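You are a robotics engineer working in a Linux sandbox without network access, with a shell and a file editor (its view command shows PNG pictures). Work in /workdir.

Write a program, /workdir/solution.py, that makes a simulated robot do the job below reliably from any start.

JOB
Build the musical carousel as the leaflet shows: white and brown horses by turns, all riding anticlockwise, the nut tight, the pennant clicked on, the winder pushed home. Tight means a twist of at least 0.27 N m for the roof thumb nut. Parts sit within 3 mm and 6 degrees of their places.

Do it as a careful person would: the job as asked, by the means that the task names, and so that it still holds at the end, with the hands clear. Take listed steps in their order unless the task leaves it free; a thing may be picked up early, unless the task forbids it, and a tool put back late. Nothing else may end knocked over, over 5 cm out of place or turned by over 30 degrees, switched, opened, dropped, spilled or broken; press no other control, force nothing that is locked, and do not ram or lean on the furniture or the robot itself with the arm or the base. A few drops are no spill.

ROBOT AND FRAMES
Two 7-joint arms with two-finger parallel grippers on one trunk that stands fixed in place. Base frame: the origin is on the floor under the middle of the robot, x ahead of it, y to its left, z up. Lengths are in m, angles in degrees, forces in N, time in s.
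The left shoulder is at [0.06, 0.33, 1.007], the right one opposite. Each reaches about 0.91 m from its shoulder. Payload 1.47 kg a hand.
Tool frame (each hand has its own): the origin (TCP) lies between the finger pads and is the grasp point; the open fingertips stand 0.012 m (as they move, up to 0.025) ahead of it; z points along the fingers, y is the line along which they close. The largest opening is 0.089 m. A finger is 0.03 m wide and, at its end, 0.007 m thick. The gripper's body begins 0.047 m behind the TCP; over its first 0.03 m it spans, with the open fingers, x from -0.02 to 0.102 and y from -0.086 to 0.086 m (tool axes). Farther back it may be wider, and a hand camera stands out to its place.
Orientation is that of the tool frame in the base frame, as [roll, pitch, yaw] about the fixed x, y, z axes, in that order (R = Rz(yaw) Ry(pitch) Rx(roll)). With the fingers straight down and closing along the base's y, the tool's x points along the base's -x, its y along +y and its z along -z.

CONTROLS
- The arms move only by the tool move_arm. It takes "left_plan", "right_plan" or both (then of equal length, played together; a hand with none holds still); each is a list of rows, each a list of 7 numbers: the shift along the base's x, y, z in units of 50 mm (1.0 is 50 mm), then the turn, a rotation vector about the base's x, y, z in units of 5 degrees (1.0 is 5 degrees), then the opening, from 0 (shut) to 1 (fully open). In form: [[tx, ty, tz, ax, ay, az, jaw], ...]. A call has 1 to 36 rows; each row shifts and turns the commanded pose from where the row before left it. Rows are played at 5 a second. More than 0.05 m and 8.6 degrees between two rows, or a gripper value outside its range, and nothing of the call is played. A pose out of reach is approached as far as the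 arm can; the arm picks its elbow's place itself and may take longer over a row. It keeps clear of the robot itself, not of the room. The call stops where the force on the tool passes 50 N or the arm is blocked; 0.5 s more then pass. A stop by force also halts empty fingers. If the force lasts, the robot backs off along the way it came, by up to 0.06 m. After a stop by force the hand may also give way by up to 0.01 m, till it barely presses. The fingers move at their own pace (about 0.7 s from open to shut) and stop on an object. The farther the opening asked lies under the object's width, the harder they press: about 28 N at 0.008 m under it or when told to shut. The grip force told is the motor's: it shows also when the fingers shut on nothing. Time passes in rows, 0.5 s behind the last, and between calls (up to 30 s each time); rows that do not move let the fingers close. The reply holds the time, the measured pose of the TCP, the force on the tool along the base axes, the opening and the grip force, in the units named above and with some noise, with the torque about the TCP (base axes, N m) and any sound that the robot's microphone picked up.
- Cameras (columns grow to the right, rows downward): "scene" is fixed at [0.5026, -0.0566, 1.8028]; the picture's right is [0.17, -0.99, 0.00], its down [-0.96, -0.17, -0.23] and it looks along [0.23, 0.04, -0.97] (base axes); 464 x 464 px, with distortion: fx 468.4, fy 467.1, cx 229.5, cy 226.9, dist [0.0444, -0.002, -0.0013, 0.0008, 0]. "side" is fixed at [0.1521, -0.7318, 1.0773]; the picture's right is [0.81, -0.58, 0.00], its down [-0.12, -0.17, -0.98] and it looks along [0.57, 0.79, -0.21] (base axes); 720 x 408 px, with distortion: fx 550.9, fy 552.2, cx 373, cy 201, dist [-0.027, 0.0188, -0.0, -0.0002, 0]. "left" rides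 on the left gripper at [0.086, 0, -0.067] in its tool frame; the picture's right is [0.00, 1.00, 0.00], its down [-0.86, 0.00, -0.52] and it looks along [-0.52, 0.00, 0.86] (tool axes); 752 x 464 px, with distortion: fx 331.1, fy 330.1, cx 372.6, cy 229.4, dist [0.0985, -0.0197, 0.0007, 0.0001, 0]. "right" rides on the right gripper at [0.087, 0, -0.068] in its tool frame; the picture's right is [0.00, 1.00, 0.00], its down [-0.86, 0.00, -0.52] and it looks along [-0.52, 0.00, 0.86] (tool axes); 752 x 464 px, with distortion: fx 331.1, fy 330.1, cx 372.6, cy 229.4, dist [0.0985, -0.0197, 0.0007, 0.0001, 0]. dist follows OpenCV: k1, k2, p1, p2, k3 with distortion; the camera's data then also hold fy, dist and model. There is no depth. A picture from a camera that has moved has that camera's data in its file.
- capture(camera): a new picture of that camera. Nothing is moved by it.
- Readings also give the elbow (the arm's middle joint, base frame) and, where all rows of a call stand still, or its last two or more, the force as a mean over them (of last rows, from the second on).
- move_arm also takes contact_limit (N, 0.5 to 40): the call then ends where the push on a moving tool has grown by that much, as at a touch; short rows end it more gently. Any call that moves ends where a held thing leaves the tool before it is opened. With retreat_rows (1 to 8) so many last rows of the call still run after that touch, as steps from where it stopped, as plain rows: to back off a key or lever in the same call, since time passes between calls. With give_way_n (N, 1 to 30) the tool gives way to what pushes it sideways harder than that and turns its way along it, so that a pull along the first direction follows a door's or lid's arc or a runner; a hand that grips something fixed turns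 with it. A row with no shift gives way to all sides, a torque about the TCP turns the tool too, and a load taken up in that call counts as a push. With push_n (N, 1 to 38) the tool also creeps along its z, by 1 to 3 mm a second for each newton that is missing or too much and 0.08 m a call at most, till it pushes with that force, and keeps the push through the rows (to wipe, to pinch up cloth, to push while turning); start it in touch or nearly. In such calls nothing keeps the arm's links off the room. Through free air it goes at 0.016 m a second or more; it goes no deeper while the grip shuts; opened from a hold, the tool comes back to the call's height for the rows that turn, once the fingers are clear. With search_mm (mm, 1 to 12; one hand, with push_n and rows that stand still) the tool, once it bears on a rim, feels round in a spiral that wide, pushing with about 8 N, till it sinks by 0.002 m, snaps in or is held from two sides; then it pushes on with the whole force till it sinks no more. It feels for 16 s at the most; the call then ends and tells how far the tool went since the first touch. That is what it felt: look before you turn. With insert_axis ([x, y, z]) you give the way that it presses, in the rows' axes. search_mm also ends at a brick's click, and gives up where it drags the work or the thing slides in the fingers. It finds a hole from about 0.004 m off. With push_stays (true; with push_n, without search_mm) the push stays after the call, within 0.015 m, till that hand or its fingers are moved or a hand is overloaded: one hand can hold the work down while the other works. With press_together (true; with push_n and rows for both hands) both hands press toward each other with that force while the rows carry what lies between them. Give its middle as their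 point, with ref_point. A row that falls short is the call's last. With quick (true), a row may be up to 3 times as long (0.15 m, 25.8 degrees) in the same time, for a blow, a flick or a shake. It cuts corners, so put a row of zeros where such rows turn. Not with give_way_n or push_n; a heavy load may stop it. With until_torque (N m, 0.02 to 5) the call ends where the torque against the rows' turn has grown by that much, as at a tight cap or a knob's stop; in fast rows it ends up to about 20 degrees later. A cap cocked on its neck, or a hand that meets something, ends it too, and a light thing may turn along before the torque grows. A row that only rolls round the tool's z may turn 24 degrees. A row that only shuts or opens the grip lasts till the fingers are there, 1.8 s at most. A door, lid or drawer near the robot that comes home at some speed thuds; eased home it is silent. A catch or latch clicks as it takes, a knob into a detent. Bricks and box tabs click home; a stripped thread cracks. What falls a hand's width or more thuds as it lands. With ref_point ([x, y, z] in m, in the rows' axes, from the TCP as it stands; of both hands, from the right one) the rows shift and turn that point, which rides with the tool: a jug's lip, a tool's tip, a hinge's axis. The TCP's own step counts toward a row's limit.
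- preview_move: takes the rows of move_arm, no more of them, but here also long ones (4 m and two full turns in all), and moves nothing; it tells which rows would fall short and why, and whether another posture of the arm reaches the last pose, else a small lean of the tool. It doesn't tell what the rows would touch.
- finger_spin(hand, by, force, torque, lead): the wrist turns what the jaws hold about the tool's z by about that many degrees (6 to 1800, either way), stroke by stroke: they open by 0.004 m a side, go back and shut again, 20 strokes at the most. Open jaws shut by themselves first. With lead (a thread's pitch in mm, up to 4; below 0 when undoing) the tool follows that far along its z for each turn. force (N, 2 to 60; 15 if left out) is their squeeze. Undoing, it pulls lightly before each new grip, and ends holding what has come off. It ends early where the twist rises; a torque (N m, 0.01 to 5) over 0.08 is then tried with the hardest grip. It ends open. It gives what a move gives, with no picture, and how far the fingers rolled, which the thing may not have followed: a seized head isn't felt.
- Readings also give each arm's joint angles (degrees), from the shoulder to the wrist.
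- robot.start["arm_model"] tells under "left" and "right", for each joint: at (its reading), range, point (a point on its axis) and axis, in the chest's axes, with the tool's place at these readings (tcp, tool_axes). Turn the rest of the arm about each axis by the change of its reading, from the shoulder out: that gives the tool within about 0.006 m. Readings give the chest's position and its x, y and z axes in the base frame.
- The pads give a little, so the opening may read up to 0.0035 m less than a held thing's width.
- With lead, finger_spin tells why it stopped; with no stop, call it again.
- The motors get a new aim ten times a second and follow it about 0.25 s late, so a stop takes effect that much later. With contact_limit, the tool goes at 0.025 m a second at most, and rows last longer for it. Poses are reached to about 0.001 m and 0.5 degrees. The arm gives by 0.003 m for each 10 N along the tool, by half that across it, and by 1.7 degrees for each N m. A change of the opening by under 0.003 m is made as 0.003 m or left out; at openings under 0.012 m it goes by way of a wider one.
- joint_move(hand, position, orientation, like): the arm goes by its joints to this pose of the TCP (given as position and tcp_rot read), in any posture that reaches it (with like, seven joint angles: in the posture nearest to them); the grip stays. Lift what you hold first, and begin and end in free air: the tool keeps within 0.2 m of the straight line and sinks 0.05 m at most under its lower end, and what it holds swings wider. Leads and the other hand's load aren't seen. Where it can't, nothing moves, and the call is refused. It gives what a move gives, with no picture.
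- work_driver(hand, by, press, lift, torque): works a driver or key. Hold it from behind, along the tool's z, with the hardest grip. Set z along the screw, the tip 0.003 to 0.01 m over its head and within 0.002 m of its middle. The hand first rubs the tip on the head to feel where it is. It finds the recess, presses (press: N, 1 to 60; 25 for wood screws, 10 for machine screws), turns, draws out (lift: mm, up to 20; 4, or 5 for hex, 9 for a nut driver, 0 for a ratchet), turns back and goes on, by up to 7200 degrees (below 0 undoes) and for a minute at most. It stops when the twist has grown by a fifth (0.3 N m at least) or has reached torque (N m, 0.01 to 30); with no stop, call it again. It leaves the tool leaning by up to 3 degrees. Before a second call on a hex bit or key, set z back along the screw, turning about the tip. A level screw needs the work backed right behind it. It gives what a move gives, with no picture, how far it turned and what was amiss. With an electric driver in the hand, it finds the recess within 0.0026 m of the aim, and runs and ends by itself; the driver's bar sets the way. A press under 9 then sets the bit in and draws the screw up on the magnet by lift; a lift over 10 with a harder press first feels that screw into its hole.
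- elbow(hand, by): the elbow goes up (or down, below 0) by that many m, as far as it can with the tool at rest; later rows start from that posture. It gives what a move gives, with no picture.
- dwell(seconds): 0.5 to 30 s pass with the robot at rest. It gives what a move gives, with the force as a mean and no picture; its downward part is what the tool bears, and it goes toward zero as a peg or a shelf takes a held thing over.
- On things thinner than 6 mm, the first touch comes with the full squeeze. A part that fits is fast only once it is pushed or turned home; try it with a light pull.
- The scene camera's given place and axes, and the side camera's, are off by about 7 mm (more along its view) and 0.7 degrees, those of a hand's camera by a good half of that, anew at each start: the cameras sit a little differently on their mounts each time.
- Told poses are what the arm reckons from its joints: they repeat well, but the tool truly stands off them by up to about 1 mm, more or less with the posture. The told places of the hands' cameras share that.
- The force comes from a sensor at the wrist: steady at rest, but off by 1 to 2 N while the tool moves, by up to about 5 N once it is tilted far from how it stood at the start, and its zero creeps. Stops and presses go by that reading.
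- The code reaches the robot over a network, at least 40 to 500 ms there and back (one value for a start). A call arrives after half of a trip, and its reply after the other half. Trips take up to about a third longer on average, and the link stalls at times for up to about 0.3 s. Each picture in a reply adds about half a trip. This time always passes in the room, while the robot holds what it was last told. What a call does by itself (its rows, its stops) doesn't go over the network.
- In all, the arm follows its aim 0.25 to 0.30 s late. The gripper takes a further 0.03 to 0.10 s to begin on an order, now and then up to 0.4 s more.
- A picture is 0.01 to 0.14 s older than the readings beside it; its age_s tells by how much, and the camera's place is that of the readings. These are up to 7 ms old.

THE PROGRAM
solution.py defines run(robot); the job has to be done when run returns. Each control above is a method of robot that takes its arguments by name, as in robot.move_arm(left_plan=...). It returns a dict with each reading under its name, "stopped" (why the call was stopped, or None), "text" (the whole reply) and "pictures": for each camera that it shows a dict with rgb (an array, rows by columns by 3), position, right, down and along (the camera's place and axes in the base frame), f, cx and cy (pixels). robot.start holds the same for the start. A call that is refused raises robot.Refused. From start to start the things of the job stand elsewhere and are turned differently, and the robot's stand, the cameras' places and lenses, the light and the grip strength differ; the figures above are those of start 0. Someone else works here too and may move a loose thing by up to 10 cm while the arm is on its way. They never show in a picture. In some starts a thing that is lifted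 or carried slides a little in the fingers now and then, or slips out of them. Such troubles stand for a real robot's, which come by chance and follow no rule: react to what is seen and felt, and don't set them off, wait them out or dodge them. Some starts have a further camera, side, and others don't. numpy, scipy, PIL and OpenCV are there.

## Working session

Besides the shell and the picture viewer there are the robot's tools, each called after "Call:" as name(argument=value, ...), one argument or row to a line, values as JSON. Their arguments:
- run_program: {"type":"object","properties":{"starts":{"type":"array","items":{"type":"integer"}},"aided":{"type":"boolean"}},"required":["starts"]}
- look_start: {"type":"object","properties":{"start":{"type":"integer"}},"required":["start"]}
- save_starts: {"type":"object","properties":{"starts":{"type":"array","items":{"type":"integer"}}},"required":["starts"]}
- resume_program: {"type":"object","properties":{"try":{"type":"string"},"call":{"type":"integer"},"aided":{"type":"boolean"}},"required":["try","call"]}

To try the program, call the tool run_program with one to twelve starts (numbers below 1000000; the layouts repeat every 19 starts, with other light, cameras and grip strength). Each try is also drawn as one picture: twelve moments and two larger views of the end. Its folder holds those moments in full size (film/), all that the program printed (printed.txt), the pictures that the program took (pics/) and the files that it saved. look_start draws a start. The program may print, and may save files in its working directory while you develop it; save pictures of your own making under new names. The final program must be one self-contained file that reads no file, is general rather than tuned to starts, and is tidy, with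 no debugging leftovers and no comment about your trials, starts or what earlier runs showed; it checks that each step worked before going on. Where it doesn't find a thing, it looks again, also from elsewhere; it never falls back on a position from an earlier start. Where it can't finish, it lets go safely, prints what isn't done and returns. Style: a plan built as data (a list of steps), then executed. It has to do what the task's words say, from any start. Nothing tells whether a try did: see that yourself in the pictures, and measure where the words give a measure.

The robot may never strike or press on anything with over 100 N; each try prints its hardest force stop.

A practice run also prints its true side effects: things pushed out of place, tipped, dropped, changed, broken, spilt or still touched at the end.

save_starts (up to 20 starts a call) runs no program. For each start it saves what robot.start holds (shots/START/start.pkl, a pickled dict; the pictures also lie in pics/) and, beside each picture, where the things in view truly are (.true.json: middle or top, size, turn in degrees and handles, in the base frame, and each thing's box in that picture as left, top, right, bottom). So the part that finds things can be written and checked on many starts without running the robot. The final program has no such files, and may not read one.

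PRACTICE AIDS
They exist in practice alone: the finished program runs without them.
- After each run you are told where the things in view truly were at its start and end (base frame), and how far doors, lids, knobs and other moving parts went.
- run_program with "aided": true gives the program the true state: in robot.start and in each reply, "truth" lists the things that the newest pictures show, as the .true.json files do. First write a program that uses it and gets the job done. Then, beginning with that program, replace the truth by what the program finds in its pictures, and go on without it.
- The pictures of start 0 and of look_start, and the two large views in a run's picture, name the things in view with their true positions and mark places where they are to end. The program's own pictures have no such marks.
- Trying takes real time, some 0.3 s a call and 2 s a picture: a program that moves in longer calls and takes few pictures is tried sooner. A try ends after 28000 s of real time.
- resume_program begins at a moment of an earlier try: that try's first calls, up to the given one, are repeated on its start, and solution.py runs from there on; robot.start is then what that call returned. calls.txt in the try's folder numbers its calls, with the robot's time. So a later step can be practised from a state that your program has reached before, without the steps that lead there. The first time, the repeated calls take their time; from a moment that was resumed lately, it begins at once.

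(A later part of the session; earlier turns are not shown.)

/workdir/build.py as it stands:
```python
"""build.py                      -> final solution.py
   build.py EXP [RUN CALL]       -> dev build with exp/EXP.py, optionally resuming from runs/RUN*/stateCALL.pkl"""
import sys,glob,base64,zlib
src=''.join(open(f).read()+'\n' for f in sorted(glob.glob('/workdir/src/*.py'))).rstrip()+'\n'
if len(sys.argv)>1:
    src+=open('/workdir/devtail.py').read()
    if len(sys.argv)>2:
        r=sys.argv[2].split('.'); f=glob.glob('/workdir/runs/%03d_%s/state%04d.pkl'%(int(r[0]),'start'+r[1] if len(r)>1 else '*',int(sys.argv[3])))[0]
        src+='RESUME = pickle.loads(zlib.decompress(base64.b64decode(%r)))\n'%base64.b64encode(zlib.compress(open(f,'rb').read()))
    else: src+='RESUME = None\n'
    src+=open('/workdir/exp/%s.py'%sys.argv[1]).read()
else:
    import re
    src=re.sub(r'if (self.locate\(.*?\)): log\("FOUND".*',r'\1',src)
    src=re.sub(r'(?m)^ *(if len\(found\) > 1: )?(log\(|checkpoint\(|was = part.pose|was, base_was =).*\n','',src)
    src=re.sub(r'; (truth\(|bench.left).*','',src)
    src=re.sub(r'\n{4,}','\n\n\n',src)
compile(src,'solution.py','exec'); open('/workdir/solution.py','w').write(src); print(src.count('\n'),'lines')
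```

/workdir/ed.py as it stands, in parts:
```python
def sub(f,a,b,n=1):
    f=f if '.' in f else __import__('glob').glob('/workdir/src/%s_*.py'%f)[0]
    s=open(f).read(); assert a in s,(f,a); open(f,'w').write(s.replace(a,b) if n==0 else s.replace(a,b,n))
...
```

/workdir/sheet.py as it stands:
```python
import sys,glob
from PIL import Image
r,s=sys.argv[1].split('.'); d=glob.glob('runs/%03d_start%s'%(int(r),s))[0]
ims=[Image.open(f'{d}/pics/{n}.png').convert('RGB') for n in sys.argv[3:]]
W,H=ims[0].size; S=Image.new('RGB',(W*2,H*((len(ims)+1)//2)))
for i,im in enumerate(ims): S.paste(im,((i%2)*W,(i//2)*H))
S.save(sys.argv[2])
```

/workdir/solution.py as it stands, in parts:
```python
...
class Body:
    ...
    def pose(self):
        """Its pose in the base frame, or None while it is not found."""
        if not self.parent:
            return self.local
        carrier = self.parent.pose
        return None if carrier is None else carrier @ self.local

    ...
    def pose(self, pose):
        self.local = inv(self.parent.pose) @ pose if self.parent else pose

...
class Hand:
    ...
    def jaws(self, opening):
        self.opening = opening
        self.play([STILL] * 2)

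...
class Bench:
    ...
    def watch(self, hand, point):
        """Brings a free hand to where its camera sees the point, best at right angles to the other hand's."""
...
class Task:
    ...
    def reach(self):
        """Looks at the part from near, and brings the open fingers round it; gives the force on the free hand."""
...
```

```bash
cd /workdir && python lint.py; wc -l solution.py src/*; ls runs | tail -5
```

```text
unused edges {'eye'}
unused free {'off'}
unused seats {'part'}
once ['__str__']
  2202 solution.py
   270 src/a_geom.py
   138 src/b_kit.py
   395 src/c_vision.py
   329 src/d_arm.py
   301 src/e_bench.py
   108 src/f_grip.py
   591 src/g_steps.py
    54 src/y_plan.py
    32 src/z_run.py
  4420 total
046_start133
047_start131
048_start131
049_start131
050_start115
```

```bash
cd /workdir && cat src/g_steps.py
```

```text
# ---------------------------------------------------------------- the steps

PITCH, THREAD = 1 * MM, 6.6 * MM
SNUG, TIGHT, AMPLE = 0.12, 0.27, 0.36
HEAVIEST = 3
CENTRED, RIDING = (6, 6, 3), (10, 10, 4)
PLATFORM_SEAT = shift(z=55 * MM) @ turn(z=-90)
LEAN_FORWARD = shift(z=6 * MM) @ turn(y=2.5, z=-0.3) @ shift(z=-6 * MM)
LAG = 1.5


@dataclass
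class Step:
    """An action on a part, whose seat is entered for `depth` mm against `way`; both are in the base's frame.

    Once it sits, the hand turns with it about the base's axis by `wheel` degrees.
    """
    action: Callable
    part: str
    base: str
    seat: np.ndarray
    depth: float
    grips: list
    way: tuple = (0, 0, 1)
    wheel: int = 0

    def __str__(self):
        return f"{self.action.__name__.replace('_', ' ')} the {self.part}"

    def seats(self, part, base):
        """The seat with its cost, turned in ways that make no difference to the part; best as it came."""
        lying = yaw_of(part.pose) - yaw_of(base.pose @ self.seat if part.parent else base.pose)
        nearest = lying - wrap(lying, part.period) if part.period else lying
        return [(6 * abs(count), self.seat @ turn(z=nearest + count * (part.period or 30)))
                for count in ((0, -1, 1) if part.period < 360 else (0,))]

    def before(self, seat, gap=6):
        """The part's pose `gap` mm short of where it begins to go in."""
        return shift(*np.array(self.way) * (self.depth + gap) * MM) @ seat


class Detour(Step):
    """Sets a part down on the board so that it can be taken better; its `seat` is a list of costs and poses."""

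    def seats(self, part, base):
        return [(cost, inv(base.pose) @ pose) for cost, pose in self.seat]


class Detours:
    """Ways to get a part that lies awkwardly to where its step can take it."""

    YAWS = range(-150, 181, 30)

    def __init__(self, bench, step):
        self.bench, self.step, self.part = bench, step, bench.named(step.part)
        self.others = [thing for thing in bench.things[1:] if thing is not self.part]
        self.tree = KDTree(np.concatenate([apply(thing.pose, thing.surface)[:, :2] for thing in self.others]))
        self.home = bench.board.pose if self.part.home is None else self.part.home
        places, self.spots = bench.felt_grid(-0.05, 0.01).reshape(-1, 3)[:, :2], []
        nearby = bench.edge + 0.14, self.part.middle[1]
        room = np.minimum(self.tree.query(places)[0], 0.1) - np.abs(places - nearby) @ (0.25, 0.06)
        room[norm(places - self.part.middle[:2]) < 0.04] = -1
        for _ in range(8):
            self.spots.append(shift(*(places[room.argmax()] - self.home[:2, 3])) @ self.home)
            room[norm(places - self.spots[-1][:2, 3]) < 0.08] = -1

    def best(self):
        """A step that sets it upright, or else lays it in the open, best where it can be set upright from."""
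        for step in filter(self.possible, self.upright()):
            return step
        laying, lying = self.in_the_open(), self.part.pose
        if not choose_grip(self.bench, laying, self.bench.hands):
            raise NoGrip(f"no hand can take the {self.part.name} as it lies")
        for step in filter(self.possible, (replace(laying, seat=[seat]) for seat in laying.seat)):
            self.part.pose = step.seat[0][1]
            promising = any(map(self.possible, self.upright()))
            self.part.pose = lying
            if promising:
                return step
        return laying

    def possible(self, step):
        """Whether a hand has a grip for the step, and a free way to carry the part."""
        bench, part, choice = self.bench, self.part, choose_grip(self.bench, step, self.bench.hands)
        if not choice:
            return False
        hand, grip, seat = map(copy, choice)
        hand.told, hand.width = LIFT @ part.pose @ grip.tool, grip.width
        hand.held = Body(part.name, part.solids, inv(grip.tool))
        goal = hand.bringing(bench.named(step.base).pose @ step.before(seat))
        return hand.route(goal, bench.obstacles(choice[0], [part, *bench.hands]), bench.edge) is not None

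    def handy(self, spot):
        """Whether its own step could take the part from this spot."""
        lying, self.part.pose = self.part.pose, spot
        choice, self.part.pose = choose_grip(self.bench, self.step, self.bench.hands), lying
        return bool(choice)

    def tipped(self, angle):
        """The part resting on the felt, tipped by the angle toward where it is tipped now."""
        return self.part.resting(turn(*angle * unit(np.cross(self.part.pose[2, :3], UP))))

    def to(self, seats, depth=0):
        return Detour(Task.set_down, self.part.name, "board", seats, depth, grips_as_it_lies(self.part))

    def to_felt(self, seats):
        return self.to([(cost, seat) for cost, seat in seats
                        if self.tree.query(apply(seat, self.part.surface)[:, :2])[0].min() > 8 * MM])

    def upright(self):
        """Steps that bring a horse into a holder or its socket, and other parts to where they are handy."""
        part, tilt = self.part, tilt_of(self.part.pose)
        feet = np.array([thing.pose[:3, 3] for thing in self.others if isinstance(thing, Part) and not thing.fallen])
        free = [stand.pose @ shift(z=part.raised) for stand in self.bench.stands
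                if stand.solids is part.stand and norm(feet - stand.pose[:3, 3]).min() > 0.01]
        if part.stand is HOLDER:
            yield self.to([(abs(yaw) / 45, pose @ turn(z=yaw)) for pose in free for yaw in self.YAWS], depth=13)
            yield replace(self.step, action=Task.set_in, grips=grips_as_it_lies(part), wheel=0)
        else:
            yield self.to([(0, pose) for pose in free if self.handy(pose)])
            leans = [lean for lean in (0, 8, 16, 24) if lean <= tilt / 2] + [90] * int(tilt > 140)
            spots = filter(self.handy, (self.home, *self.spots))
            seats = [(abs(yaw) / 45 * (part.period == 360) + 3 * norm((spot - self.home)[:3, 3]), spot @ turn(z=yaw))
                     for spot, yaw in product(spots, self.YAWS) if part.period < 360 or self.handy(spot @ turn(z=yaw))]
            yield self.to_felt((cost + min(lean, 50) / 10, seat @ self.tipped(lean))
                               for cost, seat in seats for lean in leans)

    def in_the_open(self):
        lie = self.tipped(90 * (tilt_of(self.part.pose) > 30))
        return self.to_felt((2 + rank / 4, spot @ turn(z=yaw) @ lie) for rank, spot in enumerate(self.spots)
                            for yaw in self.YAWS)


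class Task:
    """One go at a step, which may use the share `leeway` of the job's tolerances."""

    def __init__(self, bench, step, leeway=1.0):
        self.bench, self.step, self.leeway = bench, step, leeway
        self.part, self.base, self.drum = map(bench.named, (step.part, step.base, "drum"))
        self.seat, self.hand, self.watcher, self.grip, self.came_from = step.seat, None, None, None, None
        self.roll = 0

    @property
    def goal(self):
        return self.base.pose @ self.seat

    @property
    def way(self):
        return self.base.pose[:3, :3] @ self.step.way

    @property
    def to_go(self):
        return (self.part.pose[:3, 3] - self.goal[:3, 3]) @ self.way

    @property
    def entered(self):
        beside = norm((self.part.pose - self.goal)[:3, 3] - self.to_go * self.way)
        return beside < 5 * MM and self.to_go < (self.step.depth - 4) * MM

    def advance(self, distance, **options):
        return self.hand.move(shift(*-self.way * distance) @ self.hand.pose, **options)

    def before(self, gap=6):
        """The tool's pose that has the part `gap` mm short of where it begins to go in."""
        return self.hand.bringing(self.base.pose @ self.step.before(self.seat, gap))

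    def attempt(self):
        for part in (self.drum, self.part):
            if part.pose is None:
                raise Trouble(f"the {part.name} is not to be found")
        try:
            self.step.action(self)
        except Trouble:
            checkpoint("trouble")
            with suppress(Trouble):
                self.give_up()
            raise

    # ------------------------------------------------------------ taking and leaving

    def unroll(self):
        """Notes how a winder is rolled in its bush, and takes it as level so that the fingers come to it level."""
        if self.step.seat is IN_BUSH and self.part.parent:
            self.roll = max(self.roll, wrap(rotvec(self.part.local)[0], 180), key=abs)
            self.part.local = shift(self.to_go) @ IN_BUSH

    def ready_winder(self):
        """Levels the winder if it is in its bush, since the fingers may miss the lower wing of a rolled one."""
        for _ in range(3 if self.bench.named("winder").parent else 0):
            with suppress(Shortfall):
                return Task(self.bench, LEVEL_WINDER).attempt()

    def choose(self, *hands):
        self.unroll()
        choice = choose_grip(self.bench, self.step, hands)
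        if not choice:
            raise NoGrip(f"no hand can take the {self.part.name} as it lies")
        self.hand, self.grip, self.seat = choice
        self.watcher = self.bench.other(self.hand)
        log("STEP", self.step, self.hand.side, "heading %.0f tilt %.0f" % (heading_of(self.grip.tool), 180 - tilt_of(self.grip.tool)), fmt(self.grip.tool))

    def reach(self):
        """Looks at the part from near, and brings the open fingers round it; gives the force on the free hand."""
        bench, hand, part, grip = self.bench, self.hand, self.part, self.grip
        if not self.watcher.held:
            bench.park(self.watcher)
        hand.opening = max(grip.wide, 0.05)
        bench.travel(hand, part.pose @ grip.tool @ BACK_OFF)
        was = part.pose
        view = bench.look(hand, part, self.drum)
        log("TAKE", part.name, fmt(inv(was) @ part.pose), "err", fmt(inv(hand.told) @ hand.pose), scores(bench, [view])); near(part)
        bench.expect_all_in_place([view])
        self.unroll()
        hand.opening = grip.wide
        hand.move(part.pose @ grip.tool @ shift(z=-0.035), pace=0.01)
        idle = hand.read("force")
        if not hand.feel(part.pose @ grip.tool):
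            raise Trouble(f"the fingers met something beside the {part.name}")
        hand.settle(part.pose @ grip.tool)
        return idle

    def squeeze(self):
        self.hand.jaws(self.grip.shut)
        if self.hand.slack or not -4 * MM < self.hand.width - self.grip.width < 2.5 * MM:
            raise Trouble(f"the fingers didn't get hold of the {self.part.name}")

    def grasp(self):
        """Takes hold of the part; gives the force on the free hand."""
        idle = self.reach()
        self.squeeze()
        self.hand.held, self.hand.gripped = self.part, self.hand.width
        return idle

    def lift(self):
        """Lifts the part by the first of a few ways that is free, or else by the freest.

        A horse is leant away from the table's edge, so that it topples inward should it be lost;
        what has fallen may have to be drawn out from under the carousel first.
        """
        hand, part, foot = self.hand, self.part, self.part.pose[:3, 3]
        points = self.bench.obstacles(hand, self.bench.stands)
        outward = unit((foot - self.drum.pose[:3, 3]) * (1, 1, 0))
        leans = (16, 10, 0) if part.stand is HOLDER and not part.fallen else (0,)
        ways = [[shift(*foot + out * outward + share * (LIFT[2, 3] + lean * MM / 4) * UP)
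                 @ turn(y=lean * share ** 1.5) @ shift(*-foot) @ hand.pose for share in (0.25, 0.5, 0.75, 1)]
                for out, lean in product((0, 8 * MM * part.fallen), leans)]

        def freedom(poses):
            joints = hand.chain.posture(poses[-1])
            gaps = [hand.clearance(pose, hand.width, points, joints, hand.load) for pose in poses]
            return min(4 * MM, *gaps) - (joints is None)

        hand.move(*max(ways, key=freedom), pace=0.012)

    def carry(self):
        """Takes the part and brings it before its seat, where the other hand looks on."""
        idle = self.grasp()
        hand, part = self.hand, self.part
        off = inv(hand.pose) @ part.pose @ self.grip.tool
        self.came_from, part.parent = part.pose, hand
        part.local = shift(off[0, 3], 0, off[2, 3]) @ turn(y=rotvec(off)[1]) @ inv(self.grip.tool)
        if not self.entered:
            self.lift()
            if (idle - hand.read("force"))[2] > HEAVIEST:
                raise Trouble(f"the {part.name} is caught on something")
            self.bench.travel(hand, self.before())
        self.bench.watch(self.watcher, part.pose[:3, 3])
        checkpoint("lined " + part.name)

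    def fetch(self):
        """Chooses a grip and carries the part; one that lies awkwardly is first set down better."""
        for _ in range(4):
            with suppress(NoGrip):
                self.choose(*self.bench.hands)
                return self.carry()
            if self.part.parent:
                self.judge(0)
            Task(self.bench, Detours(self.bench, self.step).best()).attempt()
        raise Trouble(f"the {self.part.name} can't be set upright")

    def let_go(self):
        self.hand.held = None
        self.hand.jaws(self.grip.loose)
        self.hand.move(self.hand.pose @ BACK_OFF, pace=0.015, pause=2)

    def leave(self, **limits):
        """Lets go and checks in the pictures that the part sits in its place."""
        self.part.attach(self.base)
        self.let_go()
        if not self.seen_seated():
            raise Trouble(f"the {self.part.name} isn't to be seen in its place")
        self.judge(self.leeway, **limits)

    def seen_seated(self, presumed=False):
        """Finds the part in its seat with both hands' cameras; if it isn't there, it counts as loose."""
        bench, part, believed = self.bench, self.part, self.part.pose
        part.parent, part.local = self.base, self.step.seat
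        views = bench.look_with(bench.hands, self.base)
        refit(views, part, bench.things)
        for _ in range(2):
            fit(views, [part], [Free(part, 2, (2, 2, 4 * bool(part.period)))], bench.things, (6, 3, 2))
        log("LEFT", part.name, fmt(inv(self.step.seat) @ part.local), scores(bench, views)); near(part, self.base)
        if has_gone(views, part, bench.things) if presumed else agreement(views, part, bench.things) < SEEN:
            part.parent, part.local = None, believed
        return bool(part.parent)

    def inspect(self):
        """Looks for the part in its seat from two sides."""
        for hand in self.bench.hands:
            self.bench.watch(hand, apply(self.goal, self.part.surface.mean(axis=0)))
        return self.seen_seated(presumed=self.part.parent is self.base)

    def take_stock(self):
        """After a mishap: frees the hands, looks for the part in its seat and then over all the board."""
        self.bench.stand_back()
        if self.drum.pose is not None:
            self.inspect()
            self.bench.stand_back()
        self.bench.review()

    def judge(self, leeway, shifts=3, turns=6):
        """Holds the part against a share of these limits: mm along its own axes, and degrees about them."""
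        off = inv(self.step.seat) @ self.part.local
        distance, angle = off[:3, 3] / MM, rotvec(off)
        share = max(norm(distance / shifts), norm(angle / turns))
        if share > leeway:
            raise Shortfall(f"the {self.part.name} sits {norm(distance):.1f} mm and {norm(angle):.1f} degrees off",
                            bearable=share < 1)

    def give_up(self):
        """Sets a part that is still held down where it came from, unless it is in its seat already."""
        hand, part = self.hand, self.part
        if hand and part.parent is hand:
            try:
                if not self.entered and self.withdraw(0.012):
                    with suppress(Trouble):
                        self.bench.park(self.watcher)
                        self.bench.travel(hand, hand.bringing(shift(z=0.02) @ self.came_from))
                    if hand.held:
                        hand.feel(shift(z=(self.came_from - part.pose)[2, 3]) @ hand.pose)
            finally:
                part.attach(None)
                part.doubted = True

    # ------------------------------------------------------------ finding the way in

    def sight(self):
        """Finds the held part and its base in the pictures of both hands."""
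        bench, part, base = self.bench, self.part, self.base
        was, base_was = part.local, base.pose
        views = bench.look_with((self.hand, self.watcher))
        refit(views, part, bench.things)
        fit(views, [base], [base.free(0.3)], bench.things, (10, 6, 3))
        fit(views, [part, base], [part.free(0.5), base.free(0.3), Free(views[1], 0.3, 0)], bench.things, (3, 2))
        log("SIGHT", fmt(inv(was) @ part.local), "base", fmt(inv(base_was) @ base.pose), [round(float(agreement([v], p, bench.things)), 2) for p in (part, base) for v in views]); near(part)

    def line_up(self):
        """Brings the part right before the mouth of its seat, or square with it if it is in already."""
        hand = self.hand
        self.sight()
        if hand.clearance(hand.bringing(self.goal), hand.width, self.bench.obstacles(hand, [self.watcher])) < -MM:
            raise Trouble(f"the {self.part.name} has shifted too far in the fingers")
        gap = self.to_go / MM - self.step.depth if self.entered else 2.5
        hand.settle(self.before(gap), self.part.local[:3, 3])

    def enter(self):
        """Sets the part into the mouth of its seat; where it lands on the rim, aims anew and feels round."""
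        for tries in range(1, 13):
            self.line_up()
            if not self.entered:
                self.advance(self.to_go - (self.step.depth - 4.7) * MM, pace=0.0015, contact_limit=1.5, pause=1)
            log("PECK", fmt(inv(self.goal) @ self.part.pose))
            balks = 0
            while balks < 3 and self.to_go > (self.step.depth - 4) * MM:
                before = self.to_go
                self.advance(1.3 * MM, pace=0.0007)
                balks += before - self.to_go < 0.5 * MM
                log("COAX", fmt(inv(self.goal) @ self.part.pose), self.hand.read("force"))
            if tries % 4 == 0 and self.to_go > (self.step.depth - 2.5) * MM:
                self.hand.play([STILL] * 2, push_n=2, search_mm=3, insert_axis=(-self.way).tolist())
                log("SEARCH", fmt(inv(self.goal) @ self.part.pose))
            if self.entered:
                return
            self.withdraw((self.step.depth + 6) * MM - self.to_go)
        raise Trouble(f"the {self.part.name} doesn't find its way in")

    def withdraw(self, distance):
        """Draws the part back from its seat; tells whether it came freely."""
        goal = shift(*self.way * distance) @ self.hand.pose
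        self.advance(-2 * MM, pause=1)
        return self.hand.feel(goal)

    def lower(self):
        """Slides the part on till it touches its seat."""
        for _ in range(8):
            if self.to_go > 0.015:
                self.advance(min(self.to_go - 0.008, 0.06), pace=0.005, contact_limit=2.5, pause=2)
        for gap in (0, 1.5, 1.5, 2.5, 3.5, 3.5):
            if self.to_go < gap * MM:
                return
            self.advance(min(self.to_go, 0.015) + 3 * MM, pace=0.002, contact_limit=2.5, pause=2)
            log("AT", fmt(inv(self.goal) @ self.part.pose))
        raise Trouble(f"the {self.part.name} sticks short of its seat")

    def twist(self, angle, axis, spin=8.0, pause=3, **options):
        """Turns the hand clockwise about the upright through a point."""
        count = int(np.ceil(abs(angle) / spin))
        return self.hand.play([[0, 0, 0, 0, 0, -angle / count / 5]] * count + [STILL] * pause,
                              ref_point=(axis - self.hand.pose[:3, 3]).tolist(), **options)

    # ------------------------------------------------------------ the actions

    def set_in(self):
        self.fetch()
        self.enter()
        self.lower()
        self.leave()

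    def set_down(self):
        """Stands a part in a holder or sets it on the felt, and finds how it has settled there."""
        bench, part = self.bench, self.part
        self.choose(*bench.hands)
        self.carry()
        if self.step.depth:
            self.enter()
        else:
            self.line_up()
        self.lower()
        part.attach(None)
        part.fallen = tilt_of(part.pose) > 45
        if 5 < tilt_of(self.goal) < 45:
            part.pose = shift(*part.pose[:2, 3], bench.board.pose[2, 3]) @ turn(z=yaw_of(part.pose))
        self.let_go()
        views = [bench.look(each) for each in bench.hands]
        if refit(views, part, bench.things) < SEEN:
            raise Trouble(f"the {part.name} didn't stay as it was set down")
        log("DOWN", part.name, fmt(part.pose), scores(bench, views)); near(part)

    def push_home(self):
        """Slides the winder in by small steps, till the light drum gives way with it."""
        self.ready_winder()
        self.fetch()
        for _ in range(4):
            if not self.entered:
                self.line_up()
            while self.to_go > -0.7 * MM:
                before, stride = self.to_go, np.clip(self.to_go + MM, 2 * MM, 3.5 * MM)
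                self.advance(stride, pace=0.0009, pause=1)
                self.bench.look(self.watcher, self.drum)
                log("AT", fmt(inv(self.goal) @ self.part.pose), fmt(self.drum.pose))
                if before - self.to_go < stride / 4:
                    break
            if self.to_go < 5 * MM:
                return self.leave(turns=30)
            self.advance(self.to_go - (self.step.depth + 6) * MM, pace=0.005, pause=2)
        raise Trouble("the winder doesn't find its way in")

    def mount(self):
        """Sets a horse in and by it turns the platform square with the drum.

        It is left leaning forward in its socket, since one that leans sideways swings round in time;
        the platform lags by as many degrees as make up for that lean.
        """
        self.fetch()
        self.enter()
        self.lower()
        hand, platform = self.hand, self.base
        while platform.wheeled < self.step.wheel:
            self.twist(-30, platform.pose[:3, 3], spin=1.2, pause=0)
            platform.local, platform.wheeled = platform.local @ turn(z=30), platform.wheeled + 30
        self.sight()
        log("ASKEW", fmt(platform.local), fmt(inv(self.goal) @ self.part.pose))
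        platform.local = shift(*platform.local[:2, 3]) @ PLATFORM_SEAT @ turn(z=platform.wheeled - LAG)
        hand.settle(hand.bringing(self.goal @ LEAN_FORWARD), self.part.local[:3, 3])
        self.leave(turns=RIDING)

    def straighten(self):
        """Mounts a horse anew if it has swung round while the others were mounted."""
        if not self.inspect():
            raise Trouble(f"the {self.part.name} has left its socket")
        try:
            self.judge(self.leeway, turns=RIDING)
        except Shortfall:
            self.mount()

    def screw_on(self):
        """Starts the nut on its thread and runs it down, stroke by stroke, till it is snug."""
        self.fetch()
        hand, nut, seated = self.hand, self.part, self.goal[2, 3]
        pressing = dict(push_n=5, insert_axis=[0, 0, -1], until_torque=SNUG)
        self.enter()
        place = shift(z=min(self.to_go, THREAD)) @ self.goal
        axis, stroke = place[:3, 3], easy_stroke(hand, place, self.grip, 96)
        log("STROKE", axis * 1000, [round(heading_of(place @ p)) for p in stroke]); checkpoint("on thread")
        stops = bool(self.twist(-self.step.wheel, axis, spin=2.5, **pressing))
        hand.held, nut.parent, nut.local = None, self.drum, shift(z=axis[2] - seated) @ self.seat
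        for _ in range(40):
            hand.jaws(self.grip.loose)
            hand.move(shift(z=3 * MM) @ hand.pose, pause=1)
            if stops > 2 * (axis[2] > seated + 2.5 * MM):
                log("SNUG", axis * 1000, fmt(self.drum.pose))
                return self.leave(shifts=CENTRED)
            hand.circle(axis, place @ stroke[-1])
            self.squeeze()
            start, spin = hand.pose, 8 if axis[2] > seated + 1.5 * MM else 3
            if self.twist(6 * len(stroke) - 6, axis, spin, **pressing):
                stops += 1
                continue
            # The hand gives way to the nut, so the stroke's fixed point is the spindle's true place.
            motion, stops = hand.pose @ inv(start), 0
            axis[:2] += 0.7 * np.linalg.solve(np.eye(2) - motion[:2, :2], (apply(motion, axis) - axis)[:2])
            axis[2] = max(axis[2] + PITCH * yaw_of(motion) / 360, seated)
        raise Trouble("the nut doesn't come snug")

    def wring(self, axis):
        """Twists the nut by small steps, till the fingers have slipped by one of its flats; gives the torque."""
        hand, idle, twists = self.hand, [], [0]
        for _ in range(4):
            hand.play([STILL])
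            idle.append(hand.torque_about(axis))
        hand.jaws(0)
        while 3 * len(twists) <= -self.step.wheel and np.mean(twists[-2:]) < AMPLE:
            self.twist(3, axis, pause=0)
            twists.append(hand.torque_about(axis) - np.mean(idle))
        log("TWISTS", np.array(twists), hand.read("grip_force"))
        self.twist(-2, axis, pause=0)
        hand.jaws(self.grip.wide)
        return np.convolve(twists, (0.5, 0.5)).max()

    def follow(self):
        """Keeps the held winder home in a drum that creeps away from the hand."""
        behind = (self.hand.pose - self.goal @ self.grip.tool)[:3, 3] @ self.way
        if behind > 2.5 * MM:
            self.advance(behind - MM, pace=0.002, pause=1)

    def tighten(self):
        """Twists the nut tight, while the other hand holds the drum by its winder."""
        self.ready_winder()
        steady, nut, peaks = Task(self.bench, HOLD_WINDER), self.part, []
        steady.choose(*self.bench.hands)
        steady.grasp()
        self.choose(steady.watcher)
        self.reach()
        for _ in range(24):
            peaks.append(self.wring(nut.pose[:3, 3]))
            self.bench.look(self.hand, self.drum)
            steady.follow()
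            self.hand.circle(nut.pose[:3, 3], nut.pose @ self.grip.tool)
            firm = sum(peak > 2 * SNUG for peak in peaks)
            if firm == 3 or max(peaks) >= AMPLE - 0.03 * (firm == 2):
                break
        steady.let_go()
        self.leave(shifts=CENTRED)
        if max(peaks) < TIGHT:
            raise Shortfall(f"the fingers slip on the nut at {max(peaks):.2f} N m")

    def click_on(self):
        """Presses on the pennant's shoulder, harder each time, till it is heard to snap on."""
        self.choose(*self.bench.hands)
        self.reach()
        hand = self.hand
        hand.jaws(self.grip.width)
        self.advance(6 * MM, pace=0.0015, contact_limit=2, pause=1)
        for force in (15, 27, 38, 38):
            hand.play([STILL] * 10, push_n=force, insert_axis=[0, 0, -1])
            clicked = any("snap" in each.heard for each in self.bench.hands)
            log("PRESS", force, clicked)
            if clicked:
                break
        hand.move(shift(z=0.004 + force * 0.7 * MM) @ hand.pose, pace=0.01, pause=1)
        hand.move(self.part.pose @ self.grip.tool, pace=0.005, contact_limit=2)
        self.leave(shifts=CENTRED)
        if not clicked:
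            raise Shortfall("the pennant doesn't click")

    def level(self):
        """Nudges the winder's wings level with both fingers' slanting ends; wings on end are tipped over first."""
        self.choose(*self.bench.hands)
        self.reach()
        self.bench.watch(self.watcher, self.part.pose[:3, 3])
        start = self.hand.pose
        if abs(self.roll) > 45:
            aside = shift(*self.goal[:3, 1] * np.sign(self.roll) * 14 * MM)
            self.advance(7 * MM, pace=0.001, contact_limit=2.5)
            self.hand.move(aside @ self.hand.pose, pace=0.001, contact_limit=2.5, pause=1)
            self.hand.move(aside @ start, start, pace=0.002, pause=1)
        self.advance(16 * MM, pace=0.001, contact_limit=2.5, pause=1)
        log("LEVEL", (self.hand.pose - start)[:3, 3] * 1000, self.hand.read("force"))
        self.hand.move(shift(z=8 * MM) @ self.hand.pose, pace=0.002)
        self.leave(turns=(5, 30, 30))
```

```bash
cd /workdir && grep -n "def swivel" -A32 src/c_vision.py; grep -n "swivel" src/*.py; python sheet.py 43.125 v/x.png 665_left 666_right; cat src/y_plan.py src/z_run.py
```

```text
258:def swivel(views, part, things):
259-    """Turns a nearly round part to where most edges show, of itself and of what rides on it."""
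260-    believed, evidence = part.local, {}
261-    for yaw in range(-180, 180, 2):
262-        part.local = believed @ turn(z=yaw)
263-        marks = np.concatenate([edge_marks(views, thing, things) for thing in things if thing.rides_on(part)])
264-        evidence[yaw] = (marks - SEEN).sum() - min(0.8 * abs(yaw), 11)
265-    part.local = believed @ turn(z=max(evidence, key=evidence.get))
266-
267-
268-def best_views(views, point, count=4):
269-    """The views that show the point from nearest."""
270-    return sorted(views, key=lambda view: norm(view.eye - point) - view.shows(view.project(point), 20))[:count]
271-
272-
273-def marks_of(body, lie, telling=False):
274-    """Points of each colour that show when the body lies so; those of the commonest colour first.
275-
276-    Telling marks are those that show which way the body is turned.
277-    """
278-    richness, surface = 10 if telling else 1, apply(lie, body.surface)
279-    lying, turned = ([Body(body.name, body.solids, turn(z=yaw) @ lie)] for yaw in (0, 0.4 * body.period))
280-    random, points, colours = np.random.default_rng(0), [], []
281-    for eye in np.array([(0, 0, 1), (1, 0, 1), (0, 1, 1), (-1, 0, 1), (0, -1, 1)]):
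282-        rays = unit(random.uniform(surface.min(axis=0), surface.max(axis=0), (400 * richness, 3)) - eye)
283-        depth, colour, _ = cast(lying, eye, rays)
284-        plain = ~np.isin(colour, (ANY, MIRROR, HOLE))
285-        if telling:
286-            plain &= colour != cast(turned, eye, rays)[1]
287-        points.append(eye + rays[plain] * depth[plain, None])
288-        colours.append(colour[plain])
289-    points, colours = np.concatenate(points), np.concatenate(colours)
290-    counts = np.sqrt(richness * np.bincount(colours)).astype(int)
src/c_vision.py:254:        swivel(views, part, others)
src/c_vision.py:258:def swivel(views, part, things):
src/e_bench.py:234:            swivel(best_views(views, part.middle), part, self.things)

# ---------------------------------------------------------------- the plan

def on_spindle(height, seat=None):
    return shift(z=height * MM) if seat is None else seat, SPINDLE_TOP / MM - height


def in_socket(angle):
    """A horse's seat: seen from above, it heads anticlockwise round the platform."""
    return turn(z=angle) @ shift(SOCKET_RADIUS, 0, 4 * MM) @ turn(z=90), 12.3


def by_hub(height, tilts, inset=0):
    return grips(23.5, (0, 0, height), range(0, 360, 30), tilts, inset)


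BY_KNOB = [grip for height, tilt, inset in ((73, 20, 8), (72, 30, 4), (70, 40, 0), (71, 50, 0),
                                            (76, 20, 8), (76, 35, 2))
           for grip in grips(11.8, (0, 0, height), ALL_ROUND, (tilt, -tilt), inset,
                             cost=height // 76, spare=5, shut=8)]
BY_WINGS = [grip for x, z, tilt in ((26, -10, 16), (24, -11, 25), (23.7, -11, 26), (23.5, -11, 27), (21.5, -11, 35))
            for grip in grips(28, (x, 0, z), [180], [tilt])]
OFF_THE_FELT = grips(28, (14.5, 0, -2.2), [180], (40, 47, 54), cost=5)
PUSH_WINDER = Step(Task.push_home, "winder", "drum", IN_BUSH, 18, BY_WINGS + OFF_THE_FELT, way=(1, 0, 0))
HOLD_WINDER = Step(Task.grasp, "winder", "drum", IN_BUSH, 0, BY_WINGS, way=(1, 0, 0))
LEVEL_WINDER = Step(Task.level, "winder", "drum", IN_BUSH, 0, grips(14, (38, 0, -4), [180], [35], play=(0, 0)),
                    way=(1, 0, 0))
PLAN = [
    Step(Task.set_in, "movement", "drum", shift(29.3 * MM, 0, 12 * MM), 7,
         grips(39.5, (3, 0, 11), (0, 180), (20, 25, 30, 35), play=(14, 5))),
    PUSH_WINDER,
    Step(Task.set_in, "cover", "drum", *on_spindle(40), by_hub(5.7, [40])),
    Step(Task.set_in, "platform", "drum", *on_spindle(55, PLATFORM_SEAT), by_hub(6.5, [40])),
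    Step(Task.mount, "first brown horse", "platform", *in_socket(90), BY_KNOB),
    Step(Task.mount, "second brown horse", "platform", *in_socket(270), BY_KNOB, wheel=90),
    Step(Task.mount, "first white horse", "platform", *in_socket(180), BY_KNOB),
    Step(Task.mount, "second white horse", "platform", *in_socket(0), BY_KNOB),
    Step(Task.straighten, "first brown horse", "platform", *in_socket(90), BY_KNOB),
    Step(Task.straighten, "second brown horse", "platform", *in_socket(270), BY_KNOB),
    Step(Task.straighten, "first white horse", "platform", *in_socket(180), BY_KNOB),
    Step(Task.straighten, "second white horse", "platform", *in_socket(0), BY_KNOB),
    Step(Task.set_in, "column", "drum", *on_spindle(73),
         grips(25.5, (0, 0, 68), range(0, 360, 30), (30, 35, 40), inset=1)),
    Step(Task.set_in, "roof", "drum", *on_spindle(159), by_hub(27, (30, 40), inset=1)),
    Step(Task.screw_on, "nut", "drum", shift(z=200 * MM), 12.7, by_hub(2, [-25], inset=6), wheel=-45),
    Step(Task.tighten, "nut", "drum", shift(z=200 * MM), 0, grips(23.5, (0, 0, -2), range(0, 360, 5), [-60], inset=-10),
         wheel=-36),
    Step(Task.set_in, "pennant", "drum", shift(z=217.3 * MM), 6.7,
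         grips(12.8, (0, 0, 1.5), range(15, 360, 30), (25, 35, 42), inset=2)),
    Step(Task.click_on, "pennant", "drum", shift(z=216 * MM), 0,
         grips(5, (0, 0, 16.5), (0, 180), (25, 30, 35, 40), play=(12, 12))),
    PUSH_WINDER,
    LEVEL_WINDER,
]
LEEWAYS = (0.7, 0.75, 0.8, 0.85, 0.9, 1)


def carry_out(bench, step):
    """Does a step; after a mishap it takes stock and begins the step anew."""
    for leeway in LEEWAYS:
        try:
            return Task(bench, step, leeway).attempt()
        except Trouble as trouble:
            if isinstance(trouble, Shortfall) and trouble.bearable and leeway == 1:
                return None
            print(f"Once more, since {trouble}.")
            if not isinstance(trouble, Shortfall):
                with suppress(Trouble):
                    Task(bench, step).take_stock()
    return Task(bench, step).attempt()


def run(robot):
    bench, to_do = Bench(robot), dict(enumerate(PLAN))
    try:
        bench.survey(); bench.left = len(to_do); checkpoint("surveyed")
        for number, step in enumerate(PLAN):
            try:
                carry_out(bench, step)
                del to_do[number]; bench.left -= 1; checkpoint("done")
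            except Shortfall as shortfall:
                print(f"Going on, though {shortfall}.")
    except (Trouble, robot.Refused) as trouble:
        print(f"Stopped, since {trouble}.")
    print(f"Not done: {', '.join(map(str, to_do.values()))}." if to_do else "The carousel is built.")
    bench.stand_back()
```

View /workdir/v/x.png

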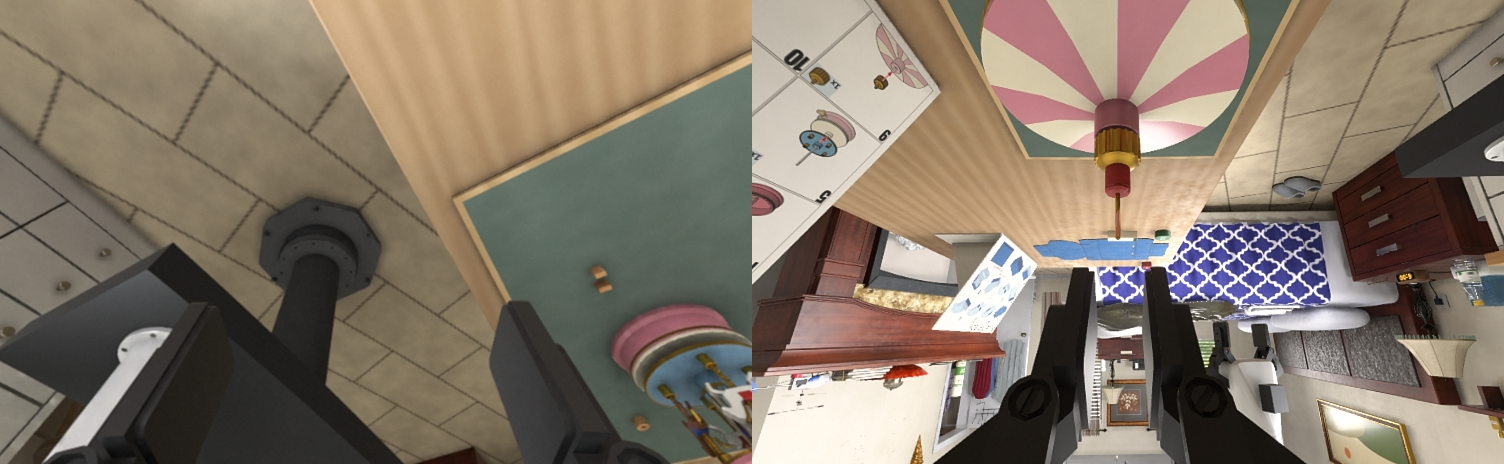

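```bash
cd /workdir && cat runs/043_start125/printed.txt | head; cat runs/043_start135/printed.txt | head; sed -n 240,257p src/c_vision.py; grep -n "def watch" -A32 src/e_bench.py; cat ed.py
```

```text
Once more, since the first white horse sits 0.2 mm and 4.1 degrees off.
Once more, since the pennant sits 0.4 mm and 164.1 degrees off.
Once more, since no hand can take the pennant as it lies.
The carousel is built.
Once more, since the pennant sits 2.2 mm and 170.8 degrees off.
Once more, since no hand can take the pennant as it lies.
The carousel is built.
    believed, tried = part.local, []
    nudges = [*np.random.default_rng(0).normal(0, 1.2, (14, 6)), *np.outer((-8, -6, -4, -2, 2, 4, 6, 8), np.eye(6)[5])]
    for nudge, off, reaches in [(0, 1, (3, 2)), (0, 3, (10, 6, 3, 2)), *[(n, 4, (10, 6, 3, 2)) for n in nudges]]:
        part.local = believed
        free = part.free(off)
        free.move(nudge)
        fit(views, [part], [free], others, reaches)
        tried.append((agreement(views, part, others) + 0.04 * (not tried), part.local))
        if len(tried) >= 2 and max(score for score, _ in tried) > 0.68:
            break
    score, best = max(tried, key=lambda each: each[0])
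    part.local = best if score > SEEN else believed
    log("REFIT", np.array([s for s, _ in tried]))
    if part.solids is PENNANT:
        swivel(views, part, others)
    return score


71:    def watch(self, hand, point):
72-        """Brings a free hand to where its camera sees the point, best at right angles to the other hand's."""
73-        points, hiding = self.obstacles(hand), self.things + [self.other(hand).gripper]
74-        hand.opening, choices = WIDEST, []
75-        for heading, tilt, distance in product(range(0, 360, 15), (15, 30, 45), (0.2, 0.24, 0.28)):
76-            pose = looking_at(point, heading, tilt, distance)
77-            askew = np.cos(np.radians(heading - heading_of(self.other(hand).pose))) ** 2
78-            swing = abs(hand.chain.wound(pose) - hand.chain.wound(hand.pose)) / 360
79-            choices.append((2 * askew + 5 * distance + abs(tilt - 30) / 100 + swing / 2, pose))
80-        for _, pose in sorted(choices, key=lambda choice: choice[0]):
81-            eye = (pose @ HAND_CAMERA)[:3, 3]
82-            if underside(pose, hand.opening) < FELT_HEIGHT + 0.03 or hand.clearance(pose, hand.opening, points) < 0.03:
83-                continue
84-            if cast(hiding, eye, unit(point - eye)[None])[0][0] > norm(point - eye) - 0.03:
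85-                joints = hand.chain.posture(pose)
86-                if joints is None or hand.clearance(pose, hand.opening, points, joints) < 0.02:
87-                    continue
88-                poses = hand.route(pose, points, self.edge)
89-                if poses and not hand.move(*poses, pause=1):
90-                    return True
91-        return False
92-
93-    # ------------------------------------------------------------ finding things
94-
95-    def look(self, hand, *watched):
96-        """Takes a picture; learns from it where the hand truly is, and how the parts have shifted."""
97-        view = hand.look()
98-        view.fingers += [self.other(hand).gripper, self.other(hand).forearm]
99-        held = [each.held for each in self.hands if each.held]
100-        still = [thing for thing in self.things if thing not in held]
101-        frees = [thing.free(0.7 if thing in watched else 0.05) for thing in still if isinstance(thing, Part)]
102-        fit([view], still, [Free(view, 1, 0.1), *frees], held, (8, 5, 3, 2), density=6)
103-        hand.error = view.pose @ inv(view.told @ hand.camera.mount)
def sub(f,a,b,n=1):
    f=f if '.' in f else __import__('glob').glob('/workdir/src/%s_*.py'%f)[0]
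    s=open(f).read(); assert a in s,(f,a); open(f,'w').write(s.replace(a,b) if n==0 else s.replace(a,b,n))
def cut(f,a,b,new):
    f=f if '.' in f else __import__('glob').glob('/workdir/src/%s_*.py'%f)[0]
    s=open(f).read(); i=s.index(a); j=s.index(b,i) if b else len(s); open(f,'w').write(s[:i]+new+s[j:])
```

```bash
cd /workdir && python - <<'E'
from ed import sub
sub('g','''        self.reach()
        hand = self.hand
        hand.jaws(self.grip.width)''','''        self.reach()
        self.bench.watch(self.watcher, self.part.pose[:3, 3])
        hand = self.hand
        hand.jaws(self.grip.width)''')
E
python build.py && python lint.py && python -c "import solution" && cp -r src old/src_051 && cp solution.py old/final_051.py; grep -n "log(\|checkpoint\|near(\|open(" solution.py
```

```text
2203 lines
unused edges {'eye'}
unused free {'off'}
unused seats {'part'}
once ['__str__']
437:        self.felt = np.log([100.0, 110.0, 100.0])
484:        red, green, blue = np.moveaxis(np.log(rgb + 4) - self.camera.felt, -1, 0)
803:            camera.felt = np.log(np.median(np.concatenate(shown), axis=0) + 4)
1615:        laying, lying = self.in_the_open(), self.part.pose
1672:    def in_the_open(self):
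```

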